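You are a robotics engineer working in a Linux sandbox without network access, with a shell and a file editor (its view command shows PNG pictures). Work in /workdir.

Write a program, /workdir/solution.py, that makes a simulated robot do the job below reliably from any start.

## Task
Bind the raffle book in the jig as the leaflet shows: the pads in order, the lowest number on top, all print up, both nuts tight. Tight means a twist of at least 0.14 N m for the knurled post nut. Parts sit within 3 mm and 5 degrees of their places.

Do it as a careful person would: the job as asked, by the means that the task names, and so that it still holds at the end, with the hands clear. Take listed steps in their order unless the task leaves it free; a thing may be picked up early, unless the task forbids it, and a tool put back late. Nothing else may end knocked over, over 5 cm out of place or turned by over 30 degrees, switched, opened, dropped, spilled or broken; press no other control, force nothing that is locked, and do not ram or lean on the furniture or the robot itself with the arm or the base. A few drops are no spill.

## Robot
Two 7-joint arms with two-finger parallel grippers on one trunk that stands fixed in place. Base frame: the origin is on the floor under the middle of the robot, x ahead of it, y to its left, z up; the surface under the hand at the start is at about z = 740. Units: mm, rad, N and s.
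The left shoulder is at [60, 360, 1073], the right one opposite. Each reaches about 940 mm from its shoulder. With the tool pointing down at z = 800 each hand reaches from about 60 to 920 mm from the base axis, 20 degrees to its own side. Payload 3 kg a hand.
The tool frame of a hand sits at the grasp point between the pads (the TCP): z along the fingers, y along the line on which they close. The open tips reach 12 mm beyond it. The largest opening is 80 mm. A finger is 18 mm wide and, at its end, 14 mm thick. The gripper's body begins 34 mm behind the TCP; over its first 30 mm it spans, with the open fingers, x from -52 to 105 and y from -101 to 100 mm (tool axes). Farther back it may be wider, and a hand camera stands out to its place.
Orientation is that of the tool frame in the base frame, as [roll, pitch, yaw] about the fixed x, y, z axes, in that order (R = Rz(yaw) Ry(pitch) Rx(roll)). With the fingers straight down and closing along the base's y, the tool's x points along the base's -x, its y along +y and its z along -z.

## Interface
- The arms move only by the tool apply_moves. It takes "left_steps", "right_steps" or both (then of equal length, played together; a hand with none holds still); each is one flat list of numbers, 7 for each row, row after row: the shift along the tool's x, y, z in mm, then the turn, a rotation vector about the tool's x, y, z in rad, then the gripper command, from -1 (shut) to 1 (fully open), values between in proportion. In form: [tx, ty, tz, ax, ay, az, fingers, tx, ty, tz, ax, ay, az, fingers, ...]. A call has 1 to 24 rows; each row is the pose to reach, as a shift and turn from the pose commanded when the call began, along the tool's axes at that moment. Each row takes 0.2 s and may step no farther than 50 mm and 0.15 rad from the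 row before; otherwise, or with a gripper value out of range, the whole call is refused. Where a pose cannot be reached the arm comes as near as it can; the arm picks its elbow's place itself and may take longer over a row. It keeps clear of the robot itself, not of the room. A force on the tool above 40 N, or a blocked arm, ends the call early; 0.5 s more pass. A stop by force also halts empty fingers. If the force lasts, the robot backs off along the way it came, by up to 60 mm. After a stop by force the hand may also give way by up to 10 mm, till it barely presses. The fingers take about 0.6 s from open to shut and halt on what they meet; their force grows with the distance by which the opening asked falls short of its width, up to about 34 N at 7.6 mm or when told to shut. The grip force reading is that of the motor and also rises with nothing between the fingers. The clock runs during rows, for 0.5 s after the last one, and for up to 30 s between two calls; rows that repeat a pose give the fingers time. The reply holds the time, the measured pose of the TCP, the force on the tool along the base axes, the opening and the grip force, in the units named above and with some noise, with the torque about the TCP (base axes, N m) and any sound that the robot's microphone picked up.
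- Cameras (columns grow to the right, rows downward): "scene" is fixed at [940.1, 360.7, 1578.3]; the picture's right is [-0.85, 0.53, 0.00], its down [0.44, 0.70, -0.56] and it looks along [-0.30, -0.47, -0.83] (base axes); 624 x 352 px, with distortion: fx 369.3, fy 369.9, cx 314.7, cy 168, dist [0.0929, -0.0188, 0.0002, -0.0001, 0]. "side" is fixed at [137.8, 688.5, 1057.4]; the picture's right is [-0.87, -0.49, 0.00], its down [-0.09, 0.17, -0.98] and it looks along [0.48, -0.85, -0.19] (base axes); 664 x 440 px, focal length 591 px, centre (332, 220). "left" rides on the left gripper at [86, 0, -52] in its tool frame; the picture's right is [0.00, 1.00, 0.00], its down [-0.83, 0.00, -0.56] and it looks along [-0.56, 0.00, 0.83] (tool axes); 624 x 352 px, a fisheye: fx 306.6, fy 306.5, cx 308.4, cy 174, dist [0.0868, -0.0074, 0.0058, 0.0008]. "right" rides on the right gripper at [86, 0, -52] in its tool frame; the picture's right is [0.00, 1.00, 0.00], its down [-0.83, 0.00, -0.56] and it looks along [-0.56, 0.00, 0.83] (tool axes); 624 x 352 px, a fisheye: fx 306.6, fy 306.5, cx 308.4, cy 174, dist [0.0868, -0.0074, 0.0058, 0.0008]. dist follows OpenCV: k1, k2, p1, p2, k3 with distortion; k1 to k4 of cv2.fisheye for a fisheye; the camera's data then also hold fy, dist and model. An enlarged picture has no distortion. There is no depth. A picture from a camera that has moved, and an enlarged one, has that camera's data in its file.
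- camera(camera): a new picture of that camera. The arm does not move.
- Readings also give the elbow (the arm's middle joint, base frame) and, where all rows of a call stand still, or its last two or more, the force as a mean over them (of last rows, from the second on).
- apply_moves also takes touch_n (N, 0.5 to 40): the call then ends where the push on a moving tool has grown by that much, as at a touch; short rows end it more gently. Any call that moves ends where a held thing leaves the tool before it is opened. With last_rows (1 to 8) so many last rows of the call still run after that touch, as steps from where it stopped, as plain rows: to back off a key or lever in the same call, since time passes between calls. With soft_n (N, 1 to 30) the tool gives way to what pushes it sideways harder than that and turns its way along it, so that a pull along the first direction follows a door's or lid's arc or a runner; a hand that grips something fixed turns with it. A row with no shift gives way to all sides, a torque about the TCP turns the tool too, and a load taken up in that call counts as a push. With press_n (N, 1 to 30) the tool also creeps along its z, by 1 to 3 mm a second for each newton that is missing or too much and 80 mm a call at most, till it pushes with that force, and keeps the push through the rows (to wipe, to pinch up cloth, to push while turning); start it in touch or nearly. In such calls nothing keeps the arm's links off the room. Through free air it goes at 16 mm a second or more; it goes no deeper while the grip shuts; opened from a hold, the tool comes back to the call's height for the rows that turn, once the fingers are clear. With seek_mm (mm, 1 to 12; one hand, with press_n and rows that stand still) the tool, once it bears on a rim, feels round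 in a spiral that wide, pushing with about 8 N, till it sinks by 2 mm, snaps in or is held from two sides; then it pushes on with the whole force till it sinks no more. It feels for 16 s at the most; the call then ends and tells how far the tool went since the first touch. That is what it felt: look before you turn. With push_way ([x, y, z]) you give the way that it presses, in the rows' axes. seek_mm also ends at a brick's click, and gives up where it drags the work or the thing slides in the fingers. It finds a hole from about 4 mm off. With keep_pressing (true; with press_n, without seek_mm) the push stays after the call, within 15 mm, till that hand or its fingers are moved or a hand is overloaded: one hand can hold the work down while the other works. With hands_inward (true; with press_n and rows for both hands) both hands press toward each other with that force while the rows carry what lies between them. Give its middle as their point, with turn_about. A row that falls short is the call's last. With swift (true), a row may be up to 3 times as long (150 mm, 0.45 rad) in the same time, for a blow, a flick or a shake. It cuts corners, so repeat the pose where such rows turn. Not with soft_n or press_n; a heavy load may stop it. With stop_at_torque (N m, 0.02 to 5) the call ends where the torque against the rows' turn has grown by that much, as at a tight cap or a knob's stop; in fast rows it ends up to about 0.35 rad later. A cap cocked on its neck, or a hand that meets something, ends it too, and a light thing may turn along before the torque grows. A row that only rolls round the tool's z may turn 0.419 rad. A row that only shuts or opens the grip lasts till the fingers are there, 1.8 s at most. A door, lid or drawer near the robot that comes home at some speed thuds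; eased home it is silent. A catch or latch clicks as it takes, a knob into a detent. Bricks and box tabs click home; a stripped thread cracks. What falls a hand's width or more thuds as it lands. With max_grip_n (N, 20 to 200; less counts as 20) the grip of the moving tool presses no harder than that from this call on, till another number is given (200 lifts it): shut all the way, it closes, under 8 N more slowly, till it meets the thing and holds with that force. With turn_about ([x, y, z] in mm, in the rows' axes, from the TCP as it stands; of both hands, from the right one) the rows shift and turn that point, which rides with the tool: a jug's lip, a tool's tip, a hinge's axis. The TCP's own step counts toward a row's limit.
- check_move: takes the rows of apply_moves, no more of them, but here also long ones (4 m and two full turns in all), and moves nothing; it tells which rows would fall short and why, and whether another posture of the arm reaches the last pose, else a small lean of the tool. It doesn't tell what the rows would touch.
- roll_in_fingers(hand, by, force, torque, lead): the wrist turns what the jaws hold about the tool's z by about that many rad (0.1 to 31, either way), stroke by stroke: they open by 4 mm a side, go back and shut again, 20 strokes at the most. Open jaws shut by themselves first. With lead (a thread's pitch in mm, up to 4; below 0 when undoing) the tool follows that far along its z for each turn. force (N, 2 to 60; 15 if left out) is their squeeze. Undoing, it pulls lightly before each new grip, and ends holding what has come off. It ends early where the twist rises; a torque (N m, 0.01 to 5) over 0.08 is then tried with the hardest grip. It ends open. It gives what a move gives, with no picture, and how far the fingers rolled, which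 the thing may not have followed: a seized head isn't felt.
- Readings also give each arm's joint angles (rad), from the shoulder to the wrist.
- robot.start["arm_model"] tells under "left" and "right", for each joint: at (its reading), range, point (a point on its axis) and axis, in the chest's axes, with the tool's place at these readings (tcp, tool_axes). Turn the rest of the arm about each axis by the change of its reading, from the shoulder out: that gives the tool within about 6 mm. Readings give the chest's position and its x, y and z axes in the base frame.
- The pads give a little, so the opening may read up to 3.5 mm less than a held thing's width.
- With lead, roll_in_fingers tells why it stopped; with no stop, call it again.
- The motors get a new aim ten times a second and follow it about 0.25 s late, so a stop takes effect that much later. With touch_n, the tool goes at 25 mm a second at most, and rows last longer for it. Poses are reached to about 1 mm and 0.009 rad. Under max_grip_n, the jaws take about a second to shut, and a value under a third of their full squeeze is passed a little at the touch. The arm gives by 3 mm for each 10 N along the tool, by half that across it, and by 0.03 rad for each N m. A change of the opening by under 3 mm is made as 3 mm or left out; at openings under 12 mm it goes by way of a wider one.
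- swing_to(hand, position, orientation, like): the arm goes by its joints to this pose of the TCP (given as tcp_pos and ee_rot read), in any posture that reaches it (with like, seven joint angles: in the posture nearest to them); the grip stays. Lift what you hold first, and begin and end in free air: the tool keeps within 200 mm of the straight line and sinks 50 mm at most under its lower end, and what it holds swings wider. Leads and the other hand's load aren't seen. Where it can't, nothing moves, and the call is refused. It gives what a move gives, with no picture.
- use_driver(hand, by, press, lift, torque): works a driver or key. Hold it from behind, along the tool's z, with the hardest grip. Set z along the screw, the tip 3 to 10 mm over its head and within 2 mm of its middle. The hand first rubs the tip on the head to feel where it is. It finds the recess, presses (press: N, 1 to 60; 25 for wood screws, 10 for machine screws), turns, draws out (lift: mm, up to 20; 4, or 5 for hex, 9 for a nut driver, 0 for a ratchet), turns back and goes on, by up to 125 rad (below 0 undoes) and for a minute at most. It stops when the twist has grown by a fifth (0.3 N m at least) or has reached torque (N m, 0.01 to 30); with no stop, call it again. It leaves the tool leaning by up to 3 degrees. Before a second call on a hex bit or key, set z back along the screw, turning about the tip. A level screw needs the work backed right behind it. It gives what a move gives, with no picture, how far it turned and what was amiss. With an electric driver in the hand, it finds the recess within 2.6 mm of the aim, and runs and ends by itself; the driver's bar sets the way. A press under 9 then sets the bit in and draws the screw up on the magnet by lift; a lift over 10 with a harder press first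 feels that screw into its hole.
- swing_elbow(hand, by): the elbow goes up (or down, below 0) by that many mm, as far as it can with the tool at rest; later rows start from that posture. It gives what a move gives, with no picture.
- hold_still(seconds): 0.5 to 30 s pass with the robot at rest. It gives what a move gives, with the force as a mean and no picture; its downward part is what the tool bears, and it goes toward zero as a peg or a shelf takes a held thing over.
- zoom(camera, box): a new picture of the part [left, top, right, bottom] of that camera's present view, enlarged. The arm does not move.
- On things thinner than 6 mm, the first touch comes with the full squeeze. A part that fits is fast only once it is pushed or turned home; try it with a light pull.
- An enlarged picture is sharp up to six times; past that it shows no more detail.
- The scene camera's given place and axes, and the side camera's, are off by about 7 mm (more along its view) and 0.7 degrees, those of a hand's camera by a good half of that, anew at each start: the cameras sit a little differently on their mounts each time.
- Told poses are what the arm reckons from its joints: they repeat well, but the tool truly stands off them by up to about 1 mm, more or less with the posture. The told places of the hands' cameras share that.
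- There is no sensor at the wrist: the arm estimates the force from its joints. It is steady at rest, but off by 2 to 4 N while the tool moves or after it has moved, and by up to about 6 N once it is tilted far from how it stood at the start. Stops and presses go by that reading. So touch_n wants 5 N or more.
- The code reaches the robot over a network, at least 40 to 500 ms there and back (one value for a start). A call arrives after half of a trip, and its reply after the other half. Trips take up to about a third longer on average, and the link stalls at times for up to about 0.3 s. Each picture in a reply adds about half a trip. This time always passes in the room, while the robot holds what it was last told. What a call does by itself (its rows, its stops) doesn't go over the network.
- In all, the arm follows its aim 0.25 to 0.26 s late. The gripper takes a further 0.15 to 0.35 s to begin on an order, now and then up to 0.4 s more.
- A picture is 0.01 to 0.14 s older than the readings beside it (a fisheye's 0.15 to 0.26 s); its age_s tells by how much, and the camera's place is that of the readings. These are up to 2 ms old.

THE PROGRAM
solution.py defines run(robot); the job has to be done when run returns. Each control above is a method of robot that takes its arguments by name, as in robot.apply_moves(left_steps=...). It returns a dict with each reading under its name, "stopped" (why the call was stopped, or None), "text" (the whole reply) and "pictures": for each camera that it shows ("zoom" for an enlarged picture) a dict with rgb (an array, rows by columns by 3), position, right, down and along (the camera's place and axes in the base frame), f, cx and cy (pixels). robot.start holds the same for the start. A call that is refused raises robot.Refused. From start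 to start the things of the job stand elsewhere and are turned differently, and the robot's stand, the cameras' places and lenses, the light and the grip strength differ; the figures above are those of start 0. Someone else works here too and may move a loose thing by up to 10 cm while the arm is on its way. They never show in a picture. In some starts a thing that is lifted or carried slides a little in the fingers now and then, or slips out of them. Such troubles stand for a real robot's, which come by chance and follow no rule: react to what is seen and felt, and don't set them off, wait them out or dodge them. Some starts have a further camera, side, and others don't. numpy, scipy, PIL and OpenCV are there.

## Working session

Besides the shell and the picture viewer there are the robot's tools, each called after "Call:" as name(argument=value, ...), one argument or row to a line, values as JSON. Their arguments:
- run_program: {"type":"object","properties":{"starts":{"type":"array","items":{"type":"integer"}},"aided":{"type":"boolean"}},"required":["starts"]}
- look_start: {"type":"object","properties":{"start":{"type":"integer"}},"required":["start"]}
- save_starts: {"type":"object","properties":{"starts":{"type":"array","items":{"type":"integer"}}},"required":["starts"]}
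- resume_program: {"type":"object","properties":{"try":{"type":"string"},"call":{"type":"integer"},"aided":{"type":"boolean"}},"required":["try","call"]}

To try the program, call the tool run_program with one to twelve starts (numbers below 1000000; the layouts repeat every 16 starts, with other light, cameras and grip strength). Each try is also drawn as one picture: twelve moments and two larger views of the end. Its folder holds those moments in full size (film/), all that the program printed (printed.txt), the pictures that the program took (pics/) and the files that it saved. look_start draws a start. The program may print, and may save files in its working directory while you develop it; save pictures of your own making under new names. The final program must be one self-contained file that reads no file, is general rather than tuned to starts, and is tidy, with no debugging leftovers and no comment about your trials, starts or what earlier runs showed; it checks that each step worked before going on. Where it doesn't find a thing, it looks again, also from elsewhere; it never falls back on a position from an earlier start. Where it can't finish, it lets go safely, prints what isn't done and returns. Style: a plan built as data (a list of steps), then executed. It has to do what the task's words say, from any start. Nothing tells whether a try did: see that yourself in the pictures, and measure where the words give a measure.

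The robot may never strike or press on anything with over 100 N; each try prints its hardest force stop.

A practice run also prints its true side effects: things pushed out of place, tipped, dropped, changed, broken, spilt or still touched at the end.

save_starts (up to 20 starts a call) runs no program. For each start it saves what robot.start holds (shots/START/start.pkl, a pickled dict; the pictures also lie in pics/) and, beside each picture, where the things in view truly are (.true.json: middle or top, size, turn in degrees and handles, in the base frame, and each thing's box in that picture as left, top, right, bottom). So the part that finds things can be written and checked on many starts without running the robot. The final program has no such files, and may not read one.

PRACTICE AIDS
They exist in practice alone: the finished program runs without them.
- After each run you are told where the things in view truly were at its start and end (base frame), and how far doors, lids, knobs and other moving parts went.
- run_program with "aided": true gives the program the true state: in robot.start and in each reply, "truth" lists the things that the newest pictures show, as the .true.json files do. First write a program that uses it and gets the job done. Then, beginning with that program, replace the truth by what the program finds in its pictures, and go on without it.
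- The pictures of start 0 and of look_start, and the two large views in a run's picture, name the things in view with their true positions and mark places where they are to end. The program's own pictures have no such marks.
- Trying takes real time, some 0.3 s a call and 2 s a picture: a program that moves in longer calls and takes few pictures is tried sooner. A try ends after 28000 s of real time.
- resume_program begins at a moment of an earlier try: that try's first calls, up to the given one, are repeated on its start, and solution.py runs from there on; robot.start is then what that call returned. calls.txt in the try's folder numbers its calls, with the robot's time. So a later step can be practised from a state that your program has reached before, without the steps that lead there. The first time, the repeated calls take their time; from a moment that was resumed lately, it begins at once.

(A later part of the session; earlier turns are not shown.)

```bash
cd /workdir && cat solution.py ba.py m1.py dev1.py dev2.py mont.py; ls runs/005_start0 runs/006_start0 shots/3 shots/3/pics
```

```text
import numpy as np, cv2, pickle, math, time
from scipy.spatial.transform import Rotation as Rot
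np.set_printoptions(precision=2,suppress=True,linewidth=200)
def rz(a): return Rot.from_rotvec([0,0,a]).as_matrix()
def ry(a): return Rot.from_rotvec([0,a,0]).as_matrix()
def rx(a): return Rot.from_rotvec([a,0,0]).as_matrix()
def down(yaw): return rz(yaw)@np.diag([-1.,1.,-1.])
CAM=np.array([86.,0,-52])
LOG=[]
def lookpose(target,dist,yaw,tilt):
    R=down(yaw)@ry(tilt)
    al=R@np.array([-0.561,0,0.828])
    return np.array(target)-al*dist-R@CAM,R
class Arm:
    def __init__(s,robot,side):
        s.r=robot; s.side=side; s.read(robot.start); s.g=s.w/40-1
    def read(s,rep):
        s.rep=rep
        s.p=np.array(rep[s.side+'_tcp_pos'],float); s.R=Rot.from_euler('xyz',rep[s.side+'_ee_rot']).as_matrix()
        s.w=rep[s.side+'_width']; s.F=np.array(rep[s.side+'_contact_force']); s.gf=rep[s.side+'_grasp_force']
        return rep
    def rows(s,rows,**kw):
        return s.read(s.r.apply_moves(**{s.side+'_steps':[float(v) for r in rows for v in r]},**kw))
    def go(s,p,R=None,w=None,step=40,hold=0,**kw):
        R=s.R if R is None else R
        if w is not None: s.g=w/40-1
        p=np.array(p,float)
        for _ in range(6):
            d=s.R.T@(p-s.p); w=Rot.from_matrix(s.R.T@R).as_rotvec()
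            n=max(1,math.ceil(np.linalg.norm(d)/step),math.ceil(np.linalg.norm(w)/0.14))
            m=min(n,24-hold)
            rep=s.rows([[*(d*i/n),*(w*i/n),s.g] for i in list(range(1,m+1))+[m]*hold],**kw)
            if rep['stopped'] or m==n: break
        print(s.side,'t',rep['t'],'to',p,'err',s.p-p,Rot.from_matrix(s.R@R.T).as_rotvec()*1000,'F',s.F,'w',s.w,s.gf,rep['stopped'] or '', extra(rep))
        return rep
    def settle(s,p,R=None,n=3):
        R=s.R if R is None else R
        for i in range(n):
            if np.linalg.norm(s.p-p)<0.25 and Rot.from_matrix(s.R@R.T).magnitude()<0.002: break
            s.go(p,R)
    def grip(s,w,**kw):
        s.g=w/40-1
        rep=s.rows([[0,0,0,0,0,0,s.g]]*2,**kw); print(s.side,'grip',w,'t',rep['t'],s.w,s.gf,s.F,s.p,extra(rep))
    def zoom(s,tag,box):
        rep=s.r.zoom(camera=s.side,box=box)
        LOG.append(dict(tag=tag,pic=rep['pictures']['zoom'],p=s.p,R=s.R,side=s.side,truth=rep.get('truth'),w=s.w))
        pickle.dump(LOG,open('log.pkl','wb'))
        return rep
def extra(rep):
    return ' | '.join(l for l in rep['text'].split('\n') if not l.startswith(('t:','left_','right_','chest','right joints','left joints')))
def truth(rep,name):
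    T=rep['truth']
    if isinstance(T,dict): T=T.get('things',T)
    return [t for t in T if t['name'].startswith(name)]
def run(robot):
    R=Arm(robot,'right')
    R.go([604.4,-128.3,900],down(1.5)); R.go([604.4,-128.3,900],down(1.5))
    def show(tag): print(tag,R.p,R.rep['right_ee_rot'],R.rep['right_joint angles'])
    for i in range(3): R.rows([[0,0,0,0,0,0,1]]); show('zero')
    for ax in range(3):
        for i in range(9):
            r=[0,0,0,0,0,0,1]; r[ax]=0.25; R.rows([r]); show('t%d'%ax)
    for ax in range(3,6):
        for i in range(9):
            r=[0,0,0,0,0,0,1]; r[ax]=0.002; R.rows([r]); show('r%d'%ax)
    for i in range(8): R.rows([[0,0,3,0,0,0,1]]); show('z3')
    for i in range(4): R.rows([[0,0,-2,0,0,0,1],[0,0,-4,0,0,0,1]],touch_n=6); show('z-4 touch')
    for i in range(2): R.read(robot.hold_still(seconds=1)); show('still')
    R.go([604.4,-128.3,900],down(0.5))
    for n in range(3):
        rep=R.zoom('x',[0,0,624,352]); t=truth(rep,'back')
        if not t: t=truth(robot.camera(camera='scene'),'back')
        t=t[0]; print(t)
        yb=math.radians(t['yaw']); B=np.array([*t['centre'][:2],740])
        post=B+rz(yb)@[50,17.5,60]
        yaw=(yb-math.pi*1.5+math.pi)%(2*math.pi)-math.pi
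        Rg=down(yaw)
        R.go(post+[0,0,60],Rg,w=30); R.go(post+[0,0,30],Rg); R.go(post,Rg,step=15)
        R.grip(0)
        R.go(post+[0,0,60],Rg,step=15,hold=3)
        rep=R.go([621.9,-170.3,862],down(0))
        if not rep['stopped']:
            print(truth(R.zoom('x',[0,0,624,352]),'back'))
            rep=R.go([410,-155,862],down(-1.6))
        if not rep['stopped']:
            R.go([410,-155,797],down(-1.6),step=8,touch_n=6)
        R.grip(30); R.go(R.p+[0,0,80])
import pickle,numpy as np,cv2
from scipy.optimize import least_squares
from scipy.spatial.transform import Rotation as Rot
LOG=pickle.load(open('runs/004_start0/log.pkl','rb'))
def cam(p,x):
    R=np.array([p['right'],p['down'],p['along']]).T
    u,_,v=np.linalg.svd(R); R=u@v
    return np.array(p['position'])+R@x[:3],R@Rot.from_rotvec(x[3:6]).as_matrix()
def proj(p,x,P):
    c,R=cam(p,x); q=(np.atleast_2d(P)-c)@R
    return q[:,:2]/q[:,2:]*p['f']+[p['cx'],p['cy']]
def back(p,x,uv,z):
    c,R=cam(p,x); uv=np.atleast_2d(uv); d=np.c_[(uv-[p['cx'],p['cy']])/p['f'],np.ones(len(uv))]@R.T
    return c+d*((z-c[2])/d[:,2])[:,None]
def screws(p):
    im=p['rgb'].astype(np.float32); 
    b=im[...,2]
    m=((b>135)&(im[...,0]<b*1.25)).astype(np.uint8)
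    m=cv2.morphologyEx(m,cv2.MORPH_CLOSE,np.ones((5,5),np.uint8))
    cs,_=cv2.findContours(m,cv2.RETR_EXTERNAL,cv2.CHAIN_APPROX_NONE)
    out=[]
    for c in cs:
        if 60<cv2.contourArea(c)<500:
            M=cv2.moments(cv2.convexHull(c)); out.append((M['m10']/M['m00'],M['m01']/M['m00']))
    return np.array(out)
S0=np.array([[563,-215,753],[563,-30,753],[637,-215,753],[637,-30,753]],float)
obs=[]
for l in LOG[:7]:
    p=l['pic']; s=screws(p); g=proj(p,np.zeros(6),S0)
    for i in range(4):
        d=np.linalg.norm(s-g[i],axis=1)
        if d.min()<35: obs.append((p,i,s[d.argmin()]))
def res(v): return np.concatenate([proj(p,v,v[6:].reshape(4,3)[i])[0]-uv for p,i,uv in obs])
r=least_squares(res,np.r_[np.zeros(6),S0.ravel()],loss='soft_l1',x_scale='jac'); X=r.x[:6]; S=r.x[6:].reshape(4,3)
if __name__=='__main__':
    print(len(obs),X.round(4),S.round(2),res(r.x).reshape(-1,2).round(1).T)
    print(np.linalg.norm(S[:,None]-S,axis=2).round(2))
    def ortho(p,c,z,w,h,k=6):
        u,v=np.meshgrid((np.arange(w*k)-w*k/2)/k,(np.arange(h*k)-h*k/2)/k)
        P=np.c_[c[0]-v.ravel(),c[1]-u.ravel(),np.full(u.size,z)]
        q=proj(p,X,P).astype(np.float32).reshape(h*k,w*k,2)
        return cv2.remap(p['rgb'],q[...,0],q[...,1],cv2.INTER_CUBIC)[:,:,::-1]
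    c=S.mean(0)
    print(c)
    rows=[]
    for z in (752,758,760,762):
        a=np.mean([ortho(l['pic'],c,z,220,110,4) for l in LOG[:5]],axis=0).astype(np.uint8); rows.append(a)
    cv2.imwrite('v/a.png',np.vstack([np.hstack(rows[:2]),np.hstack(rows[2:])]))
from ba import *
def ortho(p,c,yaw,z,w,h,k=6):
    u,v=np.meshgrid((np.arange(w*k)-w*k/2+.5)/k,(np.arange(h*k)-h*k/2+.5)/k)
    a=np.radians(yaw); ex=np.array([np.cos(a),np.sin(a),0]); ey=np.array([-np.sin(a),np.cos(a),0])
    P=np.array([c[0],c[1],z])+u.reshape(-1,1)*ex-v.reshape(-1,1)*ey
    q=proj(p,X,P).astype(np.float32).reshape(h*k,w*k,2)
    return cv2.remap(p['rgb'],q[...,0],q[...,1],cv2.INTER_CUBIC)[:,:,::-1].copy()
def grid(im,k):
    h,w=im.shape[:2]
    for x in range(-200,200,10):
        cv2.line(im,(int(w/2+x*k),0),(int(w/2+x*k),12),(255,255,255)); cv2.putText(im,str(x),(int(w/2+x*k)-8,24),0,0.35,(255,255,255))
        cv2.line(im,(0,int(h/2-x*k)),(12,int(h/2-x*k)),(255,255,255)); cv2.putText(im,str(x),(14,int(h/2-x*k)+4),0,0.35,(255,255,255))
    return im
if __name__=='__main__':
    c=S.mean(0)
    a=np.mean([ortho(l['pic'],c,-90,760,180,80,10) for l in LOG[:5]],axis=0)
    np.set_printoptions(linewidth=200)
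    def peaks(pr,k=10):
        g=np.abs(np.diff(pr)); n=len(pr)
        return [(round((i+1-n/2)/k,1),round(g[i],1)) for i in range(3,len(g)-3) if g[i]==g[i-3:i+4].max() and g[i]>1.5]
    print(peaks(a[300:500,:,2].mean(0))); print(peaks(a[:,220:400,2].mean(1)));print(peaks(a[:,-400:-220,2].mean(1)));print(peaks(a[60:100,:,2].mean(0)))
    ims=[grid(ortho(LOG[7]['pic'],[605,-370],-81,760,170,70,8),8),grid(ortho(LOG[8]['pic'],[690,-353],-79,756,170,70,8),8),grid(ortho(LOG[9]['pic'],[786,-100],-88,757,170,70,8),8)]
    cv2.imwrite('v/a.png',np.vstack(ims))
    cv2.imwrite('v/b.png',np.vstack([grid(ortho(LOG[i]['pic'],[462,-140],177,744,170,70,8),8) for i in (5,6)]))
    cv2.imwrite('v/c.png',cv2.resize(LOG[5]['pic']['rgb'][220:350,140:500,::-1],None,fx=5,fy=5,interpolation=cv2.INTER_CUBIC))
import pickle,json,glob,numpy as np,cv2
def proj(p,P):
    R=np.array([p['right'],p['down'],p['along']]).T; q=(P-p['position'])@R
    r=np.hypot(q[...,0],q[...,1])+1e-9; m=p.get('model')
    if m=='fisheye':
        th=np.arctan2(r,q[...,2]); k=p['dist']; s=th*(1+k[0]*th**2+k[1]*th**4+k[2]*th**6+k[3]*th**8)/r
    elif m=='radial':
        k=p['dist']; t=(r/q[...,2])**2; s=(1+k[0]*t+k[1]*t*t)/q[...,2]
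    else: s=1/q[...,2]
    return np.stack([q[...,0]*s*p['f']+p['cx'],q[...,1]*s*p.get('fy',p['f'])+p['cy']],-1).astype(np.float32)
def things(s):
    T={}
    for f in glob.glob(f'shots/{s}/pics/*.true.json'):
        for t in json.load(open(f))['things']: T[(t['name'],tuple(t['centre']))]=t
    return list(T.values())
if __name__=='__main__':
    X,Y=np.meshgrid(np.arange(950,350,-2.),np.arange(400,-550,-2.),indexing='ij')
    P=np.stack([X,Y,X*0+752],-1); ims=[]
    for s in range(16):
        d=pickle.load(open(f'shots/{s}/start.pkl','rb')); o=np.zeros(X.shape+(3,),np.uint8)
        for c in ('scene','left','right'):
            p=d['pictures'][c]; q=proj(p,P); im=cv2.remap(p['rgb'],q[...,0],q[...,1],1)
            ok=(q[...,0]>0)&(q[...,0]<623)&(q[...,1]>0)&(q[...,1]<(351 if c=='scene' else 250))
            if c=='right' and s==11: continue
            o[ok]=im[ok]
        o=o[:,:,::-1].copy()
        for x in range(400,950,100): cv2.line(o,(0,(950-x)//2),(475,(950-x)//2),(255,255,255)); cv2.putText(o,str(x),(0,(950-x)//2),0,.35,(255,255,0))
        for y in range(-500,400,100): cv2.line(o,((400-y)//2,0),((400-y)//2,300),(255,255,255)); cv2.putText(o,str(y),((400-y)//2,295),0,.35,(255,255,0))
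        cv2.putText(o,str(s),(5,15),0,.6,(0,255,255),2); ims.append(o)
    from mont import mont; mont(ims,4,'v/a.png')
from dev1 import *
from scipy.spatial.transform import Rotation as Rot
from collections import defaultdict
np.set_printoptions(precision=2,suppress=True,linewidth=200)
def feat(c):
    l=np.log(np.asarray(c,float)+8); return np.stack([l.mean(-1),l[...,0]-l[...,1],l[...,2]-l[...,1]],-1)
D=defaultdict(list); ims=[]
for s in range(76):
    d=pickle.load(open(f'shots/{s}/start.pkl','rb')); T=things(s)
    T0={t['name']:t for t in things(s%16)}
    dev=max(np.abs(np.array(t['centre'])-T0[t['name']]['centre']).max() for t in T if t['name'] in T0 and 'nut' not in t['name'] and 'rest' not in t['name'])
    if dev>2: print('layout differs',s,dev)
    for c in ('left','right'):
        p=d['pictures'][c]; im=p['rgb']; f=feat(im[:250].reshape(-1,3))
        g=(f[:,1]<-0.12)&(f[:,2]<0.02); tab=np.median(f[g],0); D['table'].append(tab)
        D['table_lo'].append(np.percentile(f[g],3,axis=0)-tab); D['table_hi'].append(np.percentile(f[g],93,axis=0)-tab)
        if c=='right' and s>=16: ims.append(cv2.resize(im[:,:,::-1],None,fx=.5,fy=.5,interpolation=cv2.INTER_AREA))
        for t in T:
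            n=t['name']
            if 'rest' in n or n=='leaflet': continue
            sx,sy=t['size'][0]*.35,t['size'][1]*.25
            if 'nut' in n: sx=sy=4
            u,v=np.meshgrid(np.linspace(-sx,sx,15),np.linspace(-sy,sy,7))
            z=t['foot_top_z'][1] if 'back' not in n else t['centre'][2]-33
            P=np.c_[u.ravel(),v.ravel(),0*u.ravel()]@Rot.from_euler('z',t['yaw'],degrees=True).as_matrix().T+[*t['centre'][:2],z]
            q=proj(p,P)
            if q[:,0].min()<3 or q[:,0].max()>620 or q[:,1].min()<3 or q[:,1].max()>245: continue
            col=im[q[:,1].round().astype(int),q[:,0].round().astype(int)]
            ff=feat(col); 
            if 'nut' in n or 'strip' in n: ff=ff[ff[:,0]+ff[:,1]>=np.percentile(ff[:,0]+ff[:,1],70)]
            D[n].append(np.median(ff,0)-tab); D['abs '+n].append(np.median(ff,0))
for k in sorted(D):
    v=np.array(D[k]); print(k[:24].ljust(24),len(v),'med',np.median(v,0),'sd',v.std(0),'lo',np.percentile(v,2,axis=0),'hi',np.percentile(v,98,axis=0))
from mont import mont; mont(ims,6,'v/a.png')
import sys,glob,cv2,numpy as np
def mont(ims,cols,out):
    h=max(i.shape[0] for i in ims); w=max(i.shape[1] for i in ims)
    rows=(len(ims)+cols-1)//cols
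    M=np.zeros((rows*h,min(cols,len(ims))*w,3),np.uint8)
    for k,i in enumerate(ims): M[k//cols*h:k//cols*h+i.shape[0],k%cols*w:k%cols*w+i.shape[1]]=i
    cv2.imwrite(out,M)
if __name__=='__main__':
    out=sys.argv[1]; cols=int(sys.argv[2]); ims=[]
    for f in sys.argv[3:]:
        i=cv2.imread(f); cv2.putText(i,f.split('/')[-1][:-4],(4,14),0,0.5,(255,255,0),1); ims.append(i)
    mont(ims,cols,out)
runs/005_start0:
calls.txt
film
film.png
log.pkl
pics
printed.txt
solution.py

runs/006_start0:
calls.txt
film
film.png
log.pkl
pics
printed.txt
solution.py

shots/3:
pics
start.pkl

shots/3/pics:
000_left.json
000_left.png
000_left.true.json
000_right.json
000_right.png
000_right.true.json
000_scene.json
000_scene.png
000_scene.true.json
000_side.json
000_side.png
000_side.true.json
```

View /workdir/start0/pics/000_scene.png

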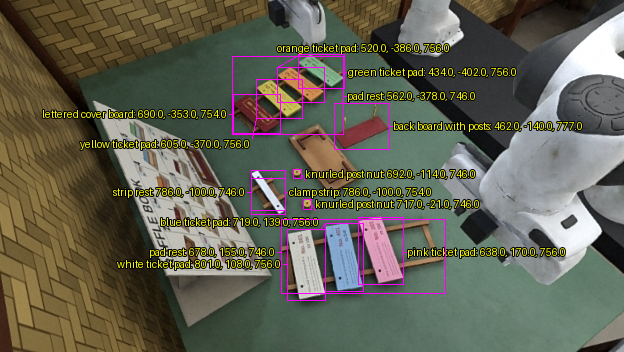

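View /workdir/v/a.png

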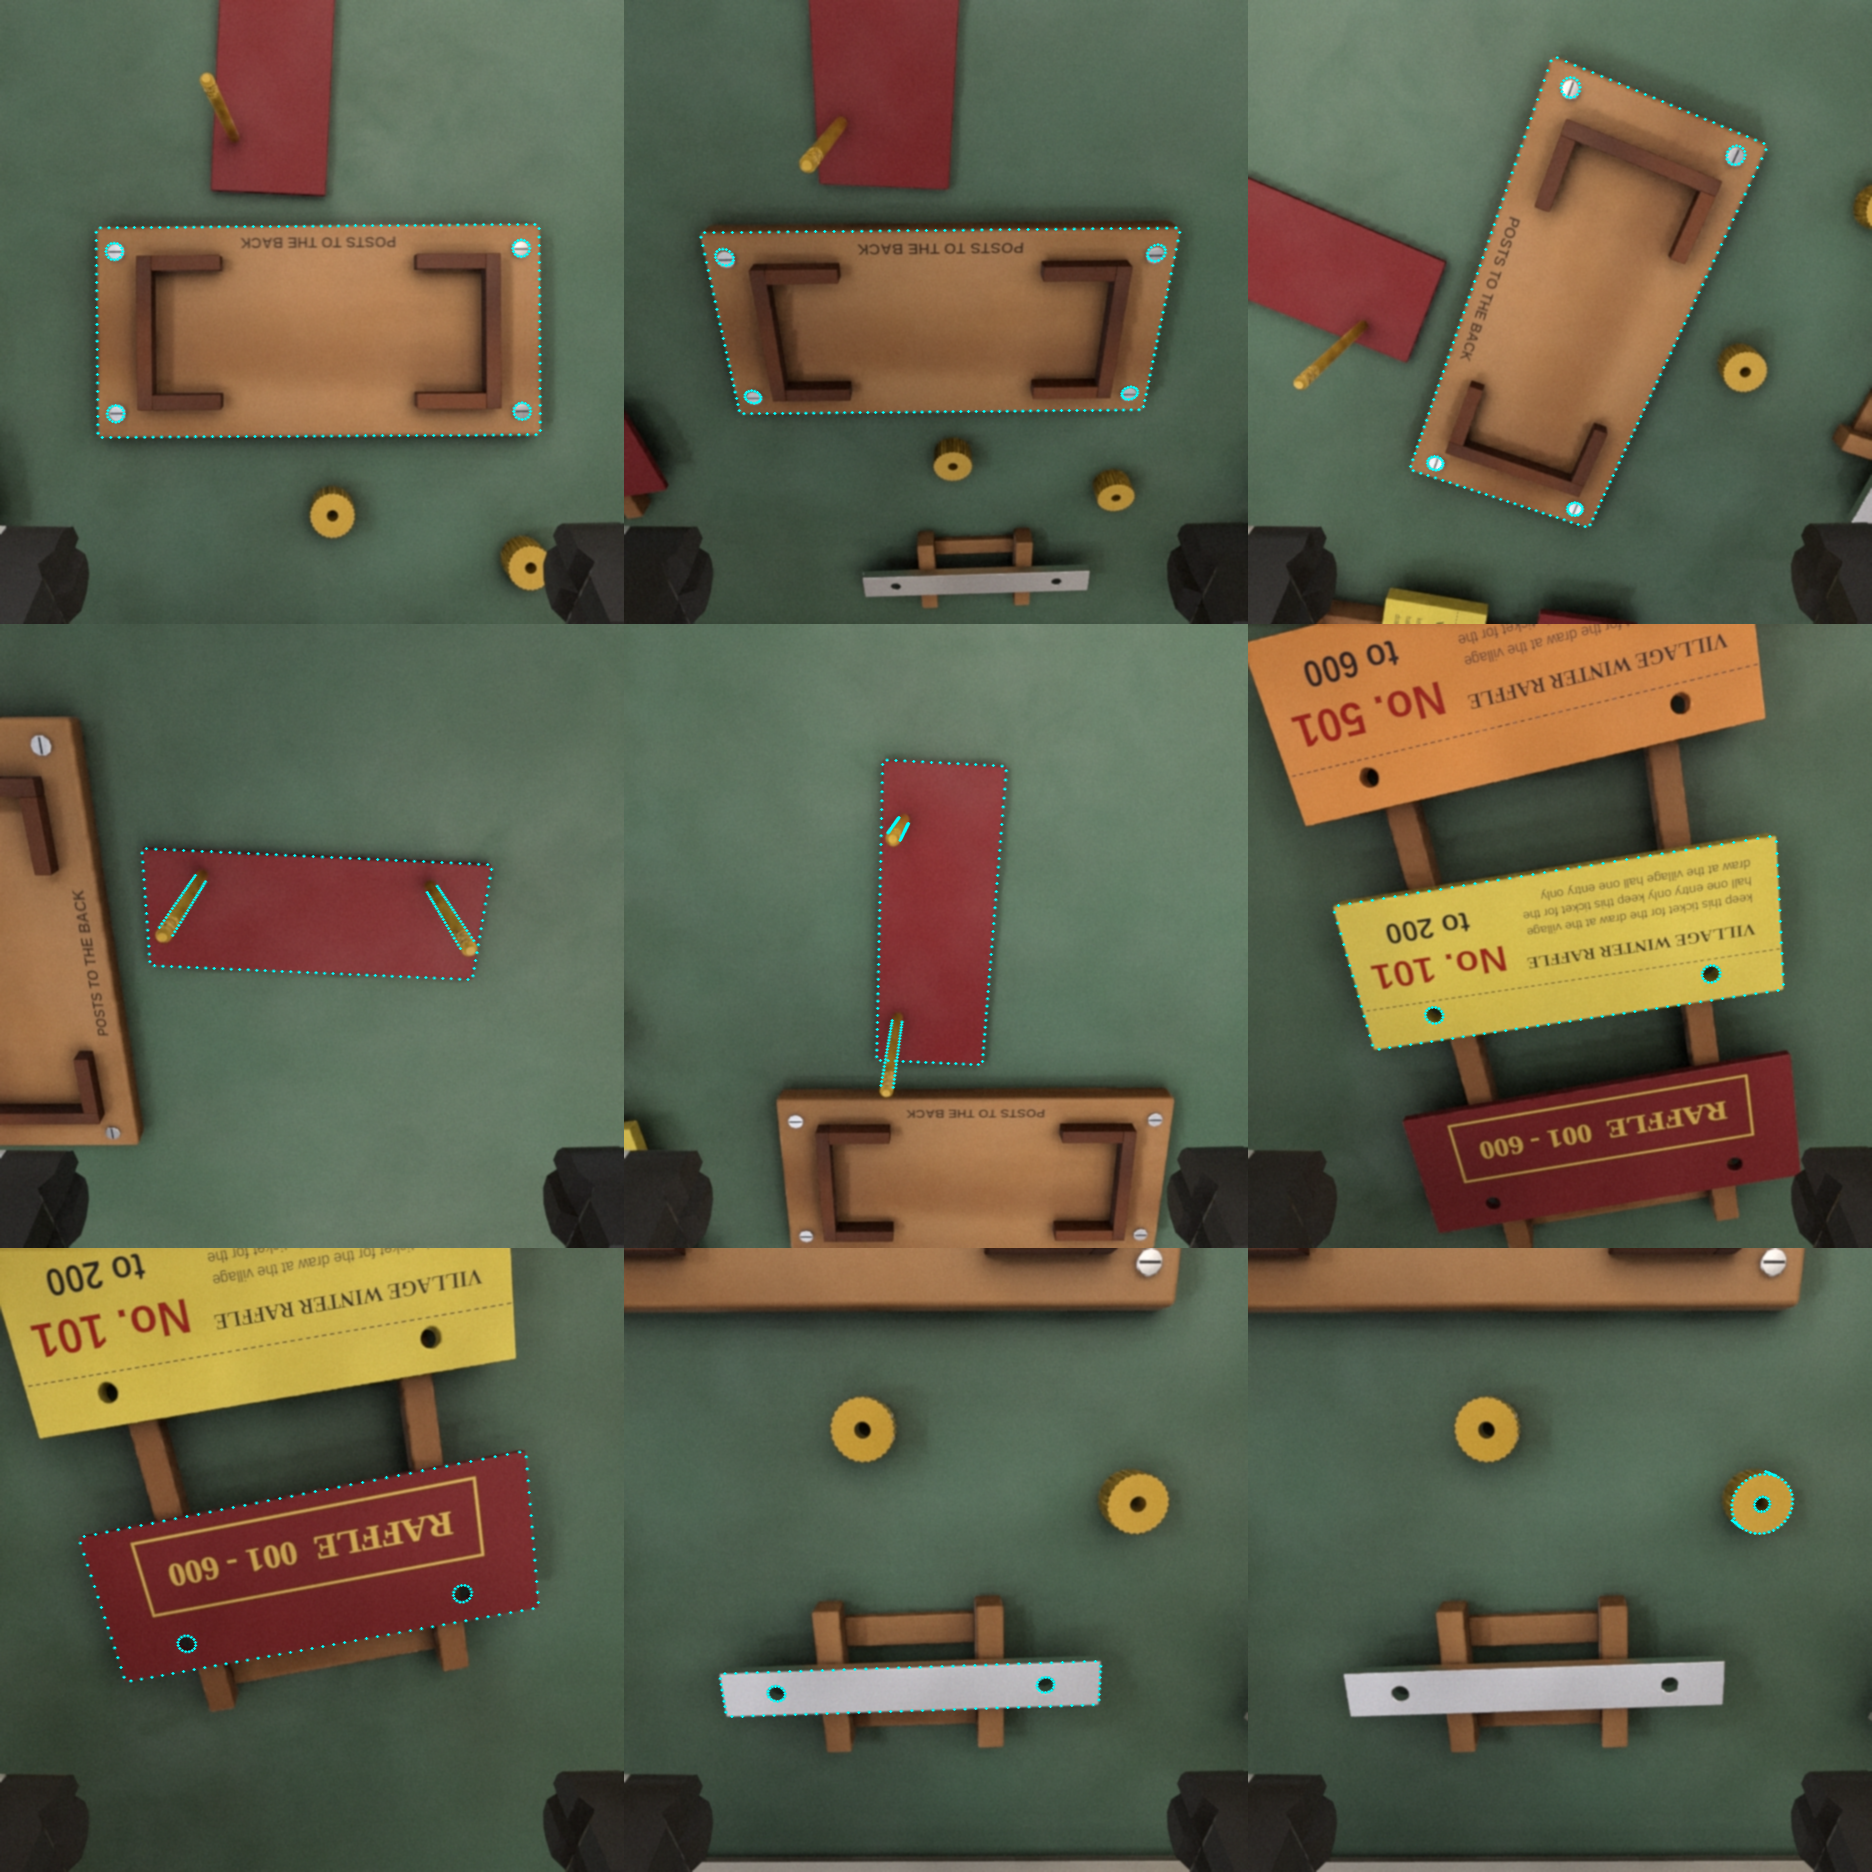

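```bash
cd /workdir && python -c "
import pickle,numpy as np
d=pickle.load(open('shots/3/start.pkl','rb'))
print([k for k in d]); print({k:v for k,v in d['pictures']['left'].items() if k!='rgb'})
for s in range(0,76,5):
    d=pickle.load(open(f'shots/{s}/start.pkl','rb')); p=d['pictures']['left']
    print(s,d['chest position'],np.round(d['chest axes'][0],3),p['f'],p['cx'],p['cy'],p['rgb'].shape,d['left_tcp_pos'],d['right_tcp_pos'])
print(d['arm_model']['right'])
L=pickle.load(open('runs/004_start0/log.pkl','rb')); print({k:v for k,v in L[0]['pic'].items() if k!='rgb'},L[0]['p'],L[0]['R'])
"; sed -n 1,60p runs/005_start0/printed.txt | cut -c1-260
```

```text
['stopped', 'text', 't', 'left_tcp_pos', 'left_ee_rot', 'left_contact_force', 'left_ft_torque', 'left_width', 'left_grasp_force', 'left_joint angles', 'left_elbow', 'right_tcp_pos', 'right_ee_rot', 'right_contact_force', 'right_ft_torque', 'right_width', 'right_grasp_force', 'right_joint angles', 'right_elbow', 'chest position', 'chest axes', 'pictures', 'arm_model']
{'position': array([ 468.6,  283. , 1050.8]), 'right': array([ 2.4e-03,  1.0e+00, -3.0e-04]), 'down': array([ 0.8264, -0.0018,  0.5631]), 'along': array([ 0.5631, -0.0016, -0.8264]), 'f': 306.6, 'cx': 308.4, 'cy': 174.0, 'fy': 306.5, 'dist': array([ 0.0868, -0.0074,  0.0058,  0.0008]), 'model': 'fisheye', 'age_s': 0.197}
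0 [0.1, 0.0, 1073.2] [ 1. -0.  0.] 306.6 308.4 174.0 (352, 624, 3) [587.9, 294.9, 1033.1] [592.1, -271.7, 1038.0]
5 [-0.1, 0.1, 1073.1] [ 1. -0.  0.] 306.6 308.4 174.0 (352, 624, 3) [443.8, 264.9, 1019.1] [478.8, -187.0, 1012.7]
10 [-0.1, -0.1, 1073.1] [ 1. -0.  0.] 306.6 308.4 174.0 (352, 624, 3) [447.0, 349.3, 1034.0] [563.4, -135.4, 1023.2]
15 [0.2, 0.1, 1073.0] [ 1. -0.  0.] 306.6 308.4 174.0 (352, 624, 3) [601.5, 227.7, 1009.2] [493.9, -204.2, 1015.8]
20 [0.2, 0.0, 1073.0] [ 1. -0.  0.] 306.6 308.4 174.0 (352, 624, 3) [634.1, 231.7, 1028.2] [629.2, -253.7, 1061.3]
25 [0.0, -0.1, 1073.0] [ 1. -0.  0.] 306.6 308.4 174.0 (352, 624, 3) [569.3, 323.2, 1002.0] [658.5, -181.9, 1024.9]
30 [0.2, 0.1, 1072.9] [ 1. -0.  0.] 306.6 308.4 174.0 (352, 624, 3) [538.2, 246.0, 982.3] [540.2, -260.1, 1045.0]
35 [-0.1, -0.0, 1073.1] [ 1. -0.  0.] 306.6 308.4 174.0 (352, 624, 3) [502.2, 223.5, 1040.6] [643.7, -183.6, 984.4]
40 [-0.0, 0.1, 1072.8] [ 1. -0.  0.] 306.6 308.4 174.0 (352, 624, 3) [570.7, 283.0, 1043.0] [620.2, -216.0, 985.4]
45 [-0.1, -0.1, 1073.0] [ 1. -0.  0.] 306.6 308.4 174.0 (352, 624, 3) [613.3, 247.7, 1054.1] [480.6, -182.0, 1055.1]
50 [-0.0, -0.1, 1073.0] [ 1. -0.  0.] 306.6 308.4 174.0 (352, 624, 3) [451.3, 287.0, 1014.1] [555.2, -216.6, 1060.3]
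55 [-0.1, -0.1, 1073.0] [ 1. -0.  0.] 306.6 308.4 174.0 (352, 624, 3) [524.5, 216.4, 991.8] [573.6, -332.1, 1032.9]
60 [-0.1, -0.1, 1073.0] [ 1. -0.  0.] 306.6 308.4 174.0 (352, 624, 3) [577.3, 382.7, 1029.7] [479.1, -76.1, 1002.8]
65 [0.2, 0.2, 1073.0] [ 1. -0.  0.] 306.6 308.4 174.0 (352, 624, 3) [511.7, 217.0, 999.1] [481.3, -183.7, 1058.0]
70 [-0.1, 0.0, 1073.0] [1. 0. 0.] 306.6 308.4 174.0 (352, 624, 3) [613.4, 228.0, 1021.5] [503.2, -257.5, 995.3]
75 [-0.1, 0.2, 1073.0] [ 1. -0.  0.] 306.6 308.4 174.0 (352, 624, 3) [604.4, 307.7, 987.2] [633.1, -229.3, 980.9]
{'at': [0.14608, 0.21782, 0.08168, 2.02964, -0.02217, 0.89483, 0.24155], 'range': [[-2.86234, 2.86234], [-1.72788, 1.72788], [-2.86234, 2.86234], [0.10472, 3.03687], [-2.86234, 2.86234], [-0.57596, 3.12414], [-3.64774, 2.07694]], 'point': [[60.0, -360.0, 0.0], [60.0, -360.0, 0.0], [127.6, -350.1, 308.5], [206.0, -331.7, 290.8], [547.6, -250.0, 114.9], [547.6, -250.0, 114.9], [633.1, -229.1, 7.9]], 'axis': [[0.0, 0.0, 1.0], [-0.1456, 0.9893, 0.0], [0.2138, 0.0315, 0.9764], [-0.2239, 0.9744, 0.0176], [0.7578, 0.1855, -0.6255], [-0.2375, 0.9714, 0.0003], [0.0, 0.0003, -1.0]], 'slides': [False, False, False, False, False, False, False], 'tcp': [633.1, -229.1, -92.1], 'tool_axes': [[-1.0, 0.0017, 0.0], [0.0017, 1.0, 0.0003], [0.0, 0.0003, -1.0]]}
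[{'name': 'back board with posts', 'centre': [462.0, -140.0, 777.0], 'size': [152.0, 56.0, 74.0], 'yaw': 177.0, 'tilt': 0, 'foot_top_z': [740.0, 814.0]}, {'name': 'orange ticket pad', 'centre': [520.0, -386.0, 756.0], 'size': [150.0, 55.0, 8.0], 'yaw': -78.0, 
right t 4.7 to [ 410.32 -155.37  860.  ] err [ 0.58 -0.03 -0.1 ] [-3.19 -3.43 -3.43] F [0.1 0.1 0.8] w 29.6 0.2  
right t 5.6 to [ 410.32 -155.37  860.  ] err [-0.32  0.67  0.3 ] [ 2.29  5.48 -0.43] F [ 0.3  1.6 -0.9] w 29.6 0.2  
right t 6.4 to [ 410.32 -155.37  860.  ] err [0.68 0.07 0.3 ] [-3.08 -1.43  0.57] F [ 0.   1.1 -1.3] w 29.6 0.0  
right t 7.3 to [ 410.32 -155.37  860.  ] err [-1.02 -0.03  0.3 ] [-2.08 -1.49  0.57] F [-0.7  0.6 -0.5] w 29.6 0.1  
right t 9.2 to [ 410.32 -155.37  800.  ] err [ 0.28  0.27 -1.1 ] [4.03 0.39 1.56] F [ 0.1 -0.1  1.4] w 29.6 0.0  
right t 10.1 to [ 410.32 -155.37  800.  ] err [ 0.08 -0.03  0.1 ] [5.02 0.33 1.57] F [0.  0.3 0.6] w 29.6 0.1  
right t 10.9 to [ 410.32 -155.37  800.  ] err [0.18 0.27 0.1 ] [-1.76  4.69  1.56] F [-0.4  0.7  0.7] w 29.6 0.0  
right t 11.8 to [ 410.32 -155.37  800.  ] err [-0.22 -0.13  0.  ] [-0.39 -7.58  1.56] F [-0.3  1.8  1.6] w 29.6 0.1  
right grip 0 t 13.2 4.8 34.0 [-0.5  1.9  1.7] [ 410.1 -155.6  799.9] 
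right t 15.4 to [ 410.32 -155.37  860.  ] err [-0.42 -0.03  0.4 ] [-1.09 -1.53 -7.44] F [ 0.3 -0.6 -0.8] w 4.8 34.1  
[{'name': 'back board with posts', 'centre': [461.0, -141.0, 837.0], 'size': [152.0, 56.0, 74.0], 'yaw': 176.0, 'tilt': 0, 'foot_top_z': [800.0, 875.0]}]
right t 17.1 to [ 621.9 -170.3  862. ] err [-170.6   12.7   -1.8] [    0.51    -0.39 -1305.59] F [-0.9  1.9 -0.3] w 0.0 25.9 stopped in row 3 (right hand): the held thing left the tool; the commanded pose is now the measured one stopped in row 3 (right hand): 
right t 20.2 to [ 621.9 -170.3  826. ] err [ 0.5 -0.5 -0.3] [-1.59  2.   -1.59] F [1.4 0.7 0.6] w 0.0 26.3  
right t 21.1 to [ 621.9 -170.3  826. ] err [-0.6 -0.  -0.3] [-1.59  2.   -1.59] F [1.3 0.4 0.3] w 0.0 26.2  
right t 21.9 to [ 621.9 -170.3  826. ] err [0.1 0.8 0.9] [ 5.6  -2.98  6.6 ] F [ 0.6  2.2 -0.6] w 0.0 26.5  
right t 22.8 to [ 621.9 -170.3  826. ] err [ 0.3 -0.5 -0.1] [-1.59  2.   -1.59] F [ 0.   0.8 -0.5] w 0.0 26.1  
[{'name': 'back board with posts', 'centre': [473.0, -137.0, 777.0], 'size': [152.0, 56.0, 74.0], 'yaw': -178.0, 'tilt': 0, 'foot_top_z': [740.0, 814.0]}]
[{'name': 'back board with posts', 'centre': [473.0, -137.0, 777.0], 'size': [152.0, 56.0, 74.0], 'yaw': -178.0, 'tilt': 0, 'foot_top_z': [740.0, 814.0]}]
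right t 25.1 to [ 621.9 -170.3  809. ] err [-0.4  0.1 -0.7] [-1.59  2.   -1.59] F [0.3 0.2 0.3] w 0.0 25.9  
[ 621.6 -170.2  808.3] [0.3 0.2 0.6]
right grip 30 t 27.9 30.0 0.0 [0.3 0.2 0.4] [ 621.6 -170.3  808.3] 
right t 28.9 to [ 621.9 -170.3  872. ] err [-0.5  0.1  0. ] [ 0.59 -2.   -1.59] F [0.6 0.8 0.4] w 30.0 0.1  
right t 32.0 to [ 604.4  -117.58  917.4 ] err [-0.2  -0.82  0.6 ] [ 0.01 -3.43  5.65] F [0.4 0.9 0. ] w 79.9 0.0  
[{'name': 'back board with posts', 'centre': [473.0, -137.0, 777.0], 'size': [152.0, 56.0, 74.0], 'yaw': -178.0, 'tilt': 0, 'foot_top_z': [740.0, 814.0]}]
right t 35.2 to [ 521.66 -393.83  864.7 ] err [-0.66  1.33 -0.4 ] [-2.29  1.14 -1.64] F [1.4 1.  0.2] w 68.1 0.2  
right t 36.3 to [ 521.66 -393.83  814.7 ] err [0.44 0.33 0.7 ] [-2.04 -0.02 -1.64] F [-0.3  1.1 -0.1] w 68.1 0.0  
right t 37.1 to [ 521.66 -393.83  814.7 ] err [-0.16 -0.07 -0.4 ] [ 7.03 -4.23 -1.66] F [-1.   1.5 -0.9] w 68.1 0.0  
right t 38.8 to [ 521.66 -393.83  814.7 ] err [-0.86 -0.57 -0.6 ] [-2.29  1.14 -1.64] F [-1.   1.3 -0.6] w 68.1 0.2  
right t 39.6 to [ 521.66 -393.83  814.7 ] err [ 0.44 -0.17  0.6 ] [-2.29  1.14 -1.64] F [-1.5  2.4 -0.1] w 68.1 0.1  
right t 41.3 to [ 521.66 -393.83  764.7 ] err [-0.16  1.13 -0.5 ] [ 0.13 -0.58  7.36] F [0.1 0.9 2.8] w 68.1 0.0  
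right t 42.2 to [ 521.66 -393.83  764.7 ] err [ 0.04 -0.57  0.3 ] [ 0.08 -0.4  -1.64] F [1.2 0.6 1.6] w 68.1 0.0  
right t 43.1 to [ 521.66 -393.83  764.7 ] err [ 0.04 -0.77  0.1 ] [-2.29  1.14 -1.64] F [1.1 0.1 1.5] w 68.1 0.0  
right t 43.9 to [ 521.66 -393.83  764.7 ] err [-0.46  0.63  0.1 ] [-1.87 -0.81 -1.64] F [1.1 0.  0. ] w 68.1 0.1  
right grip 0 t 45.9 54.0 34.4 [1.  0.1 0.1] [ 521.3 -393.2  764.8] 
right t 48.4 to [ 521.66 -393.83  854.7 ] err [ 0.34 -0.47 -0.2 ] [-2.29  1.14 -1.64] F [2.2 0.  1. ] w 54.0 33.7  
[{'name': 'orange ticket pad', 'centre': [520.0, -387.0, 845.0], 'size': [150.0, 55.0, 8.0], 'yaw': -78.0, 'tilt': 0, 'foot_top_z': [841.0, 849.0]}]
right t 50.7 to [ 604.4 -128.3  853.7] err [-1.4  1.1  1.7] [ 9.01 -3.56  6.78] F [ 1.5 -0.2 -1.6] w 54.0 33.9  
right t 51.5 to [ 604.4 -128.3  843.7] err [ 0.5 -0.7  0.2] [ 3.    1.59 -0.2 ] F [ 0.  -0.4  0.8] w 54.0 33.3  
right t 52.4 to [ 604.4 -128.3  843.7] err [-0.5  0.4  0.1] [-7.   -1.59 -0.2 ] F [-0.3  2.3  0.6] w 54.0 33.5  
right t 53.2 to [ 604.4 -128.3  843.7] err [ 0.1 -0.6  0. ] [-3.    0.41 -1.2 ] F [0.8 1.3 0.9] w 54.0 34.1  
[{'name': 'orange ticket pad', 'centre': [604.0, -121.0, 835.0], 'size': [150.0, 55.0, 8.0], 'yaw': -90.0, 'tilt': 0, 'foot_top_z': [831.0, 839.0]}]
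right t 55.4 to [ 604.4 -128.3  826.7] err [ 0.5 -0.2  0. ] [ 7.    3.58 -2.19] F [1.8 0.5 1. ] w 54.0 34.5  
[{'name': 'orange ticket pad', 'centre': [605.0, -121.0, 818.0], 'size': [150.0, 55.0, 8.0], 'yaw': -90.0, 'tilt': 0, 'foot_top_z': [813.0, 822.0]}]
right t 59.5 to [ 604.4 -128.3  765.7] err [0.1 0.3 0.4] [-3.   -1.59 -0.2 ] F [0.1 1.3 1.7] w 54.0 34.2  
[ 604.5 -128.2  766.1] [0.5 1.3 1.1]
right grip 66 t 62.5 66.2 0.1 [-0.4  0.8  1. ] [ 604.5 -128.2  766.1] 
right t 63.7 to [ 604.4 -128.3  868.7] err [-0.6  0.5 -0.5] [-2.   -1.59 -0.2 ] F [-0.4  1.  -0.8] w 66.2 0.0  
[{'name': 'orange ticket pad', 'centre': [604.0, -121.0, 756.0], 'size': [150.0, 55.0, 8.0], 'yaw': -90.0, 'tilt': 0, 'foot_top_z': [752.0, 760.0]}]Traceback (most recent call last):
  File "<string>", line 9, in <module>
    L=pickle.load(open('runs/004_start0/log.pkl','rb')); print({k:v for k,v in L[0]['pic'].items() if k!='rgb'},L[0]['p'],L[0]['R'])
                                                                                                                          ~~~~^^^^^
KeyError: 'R'
```

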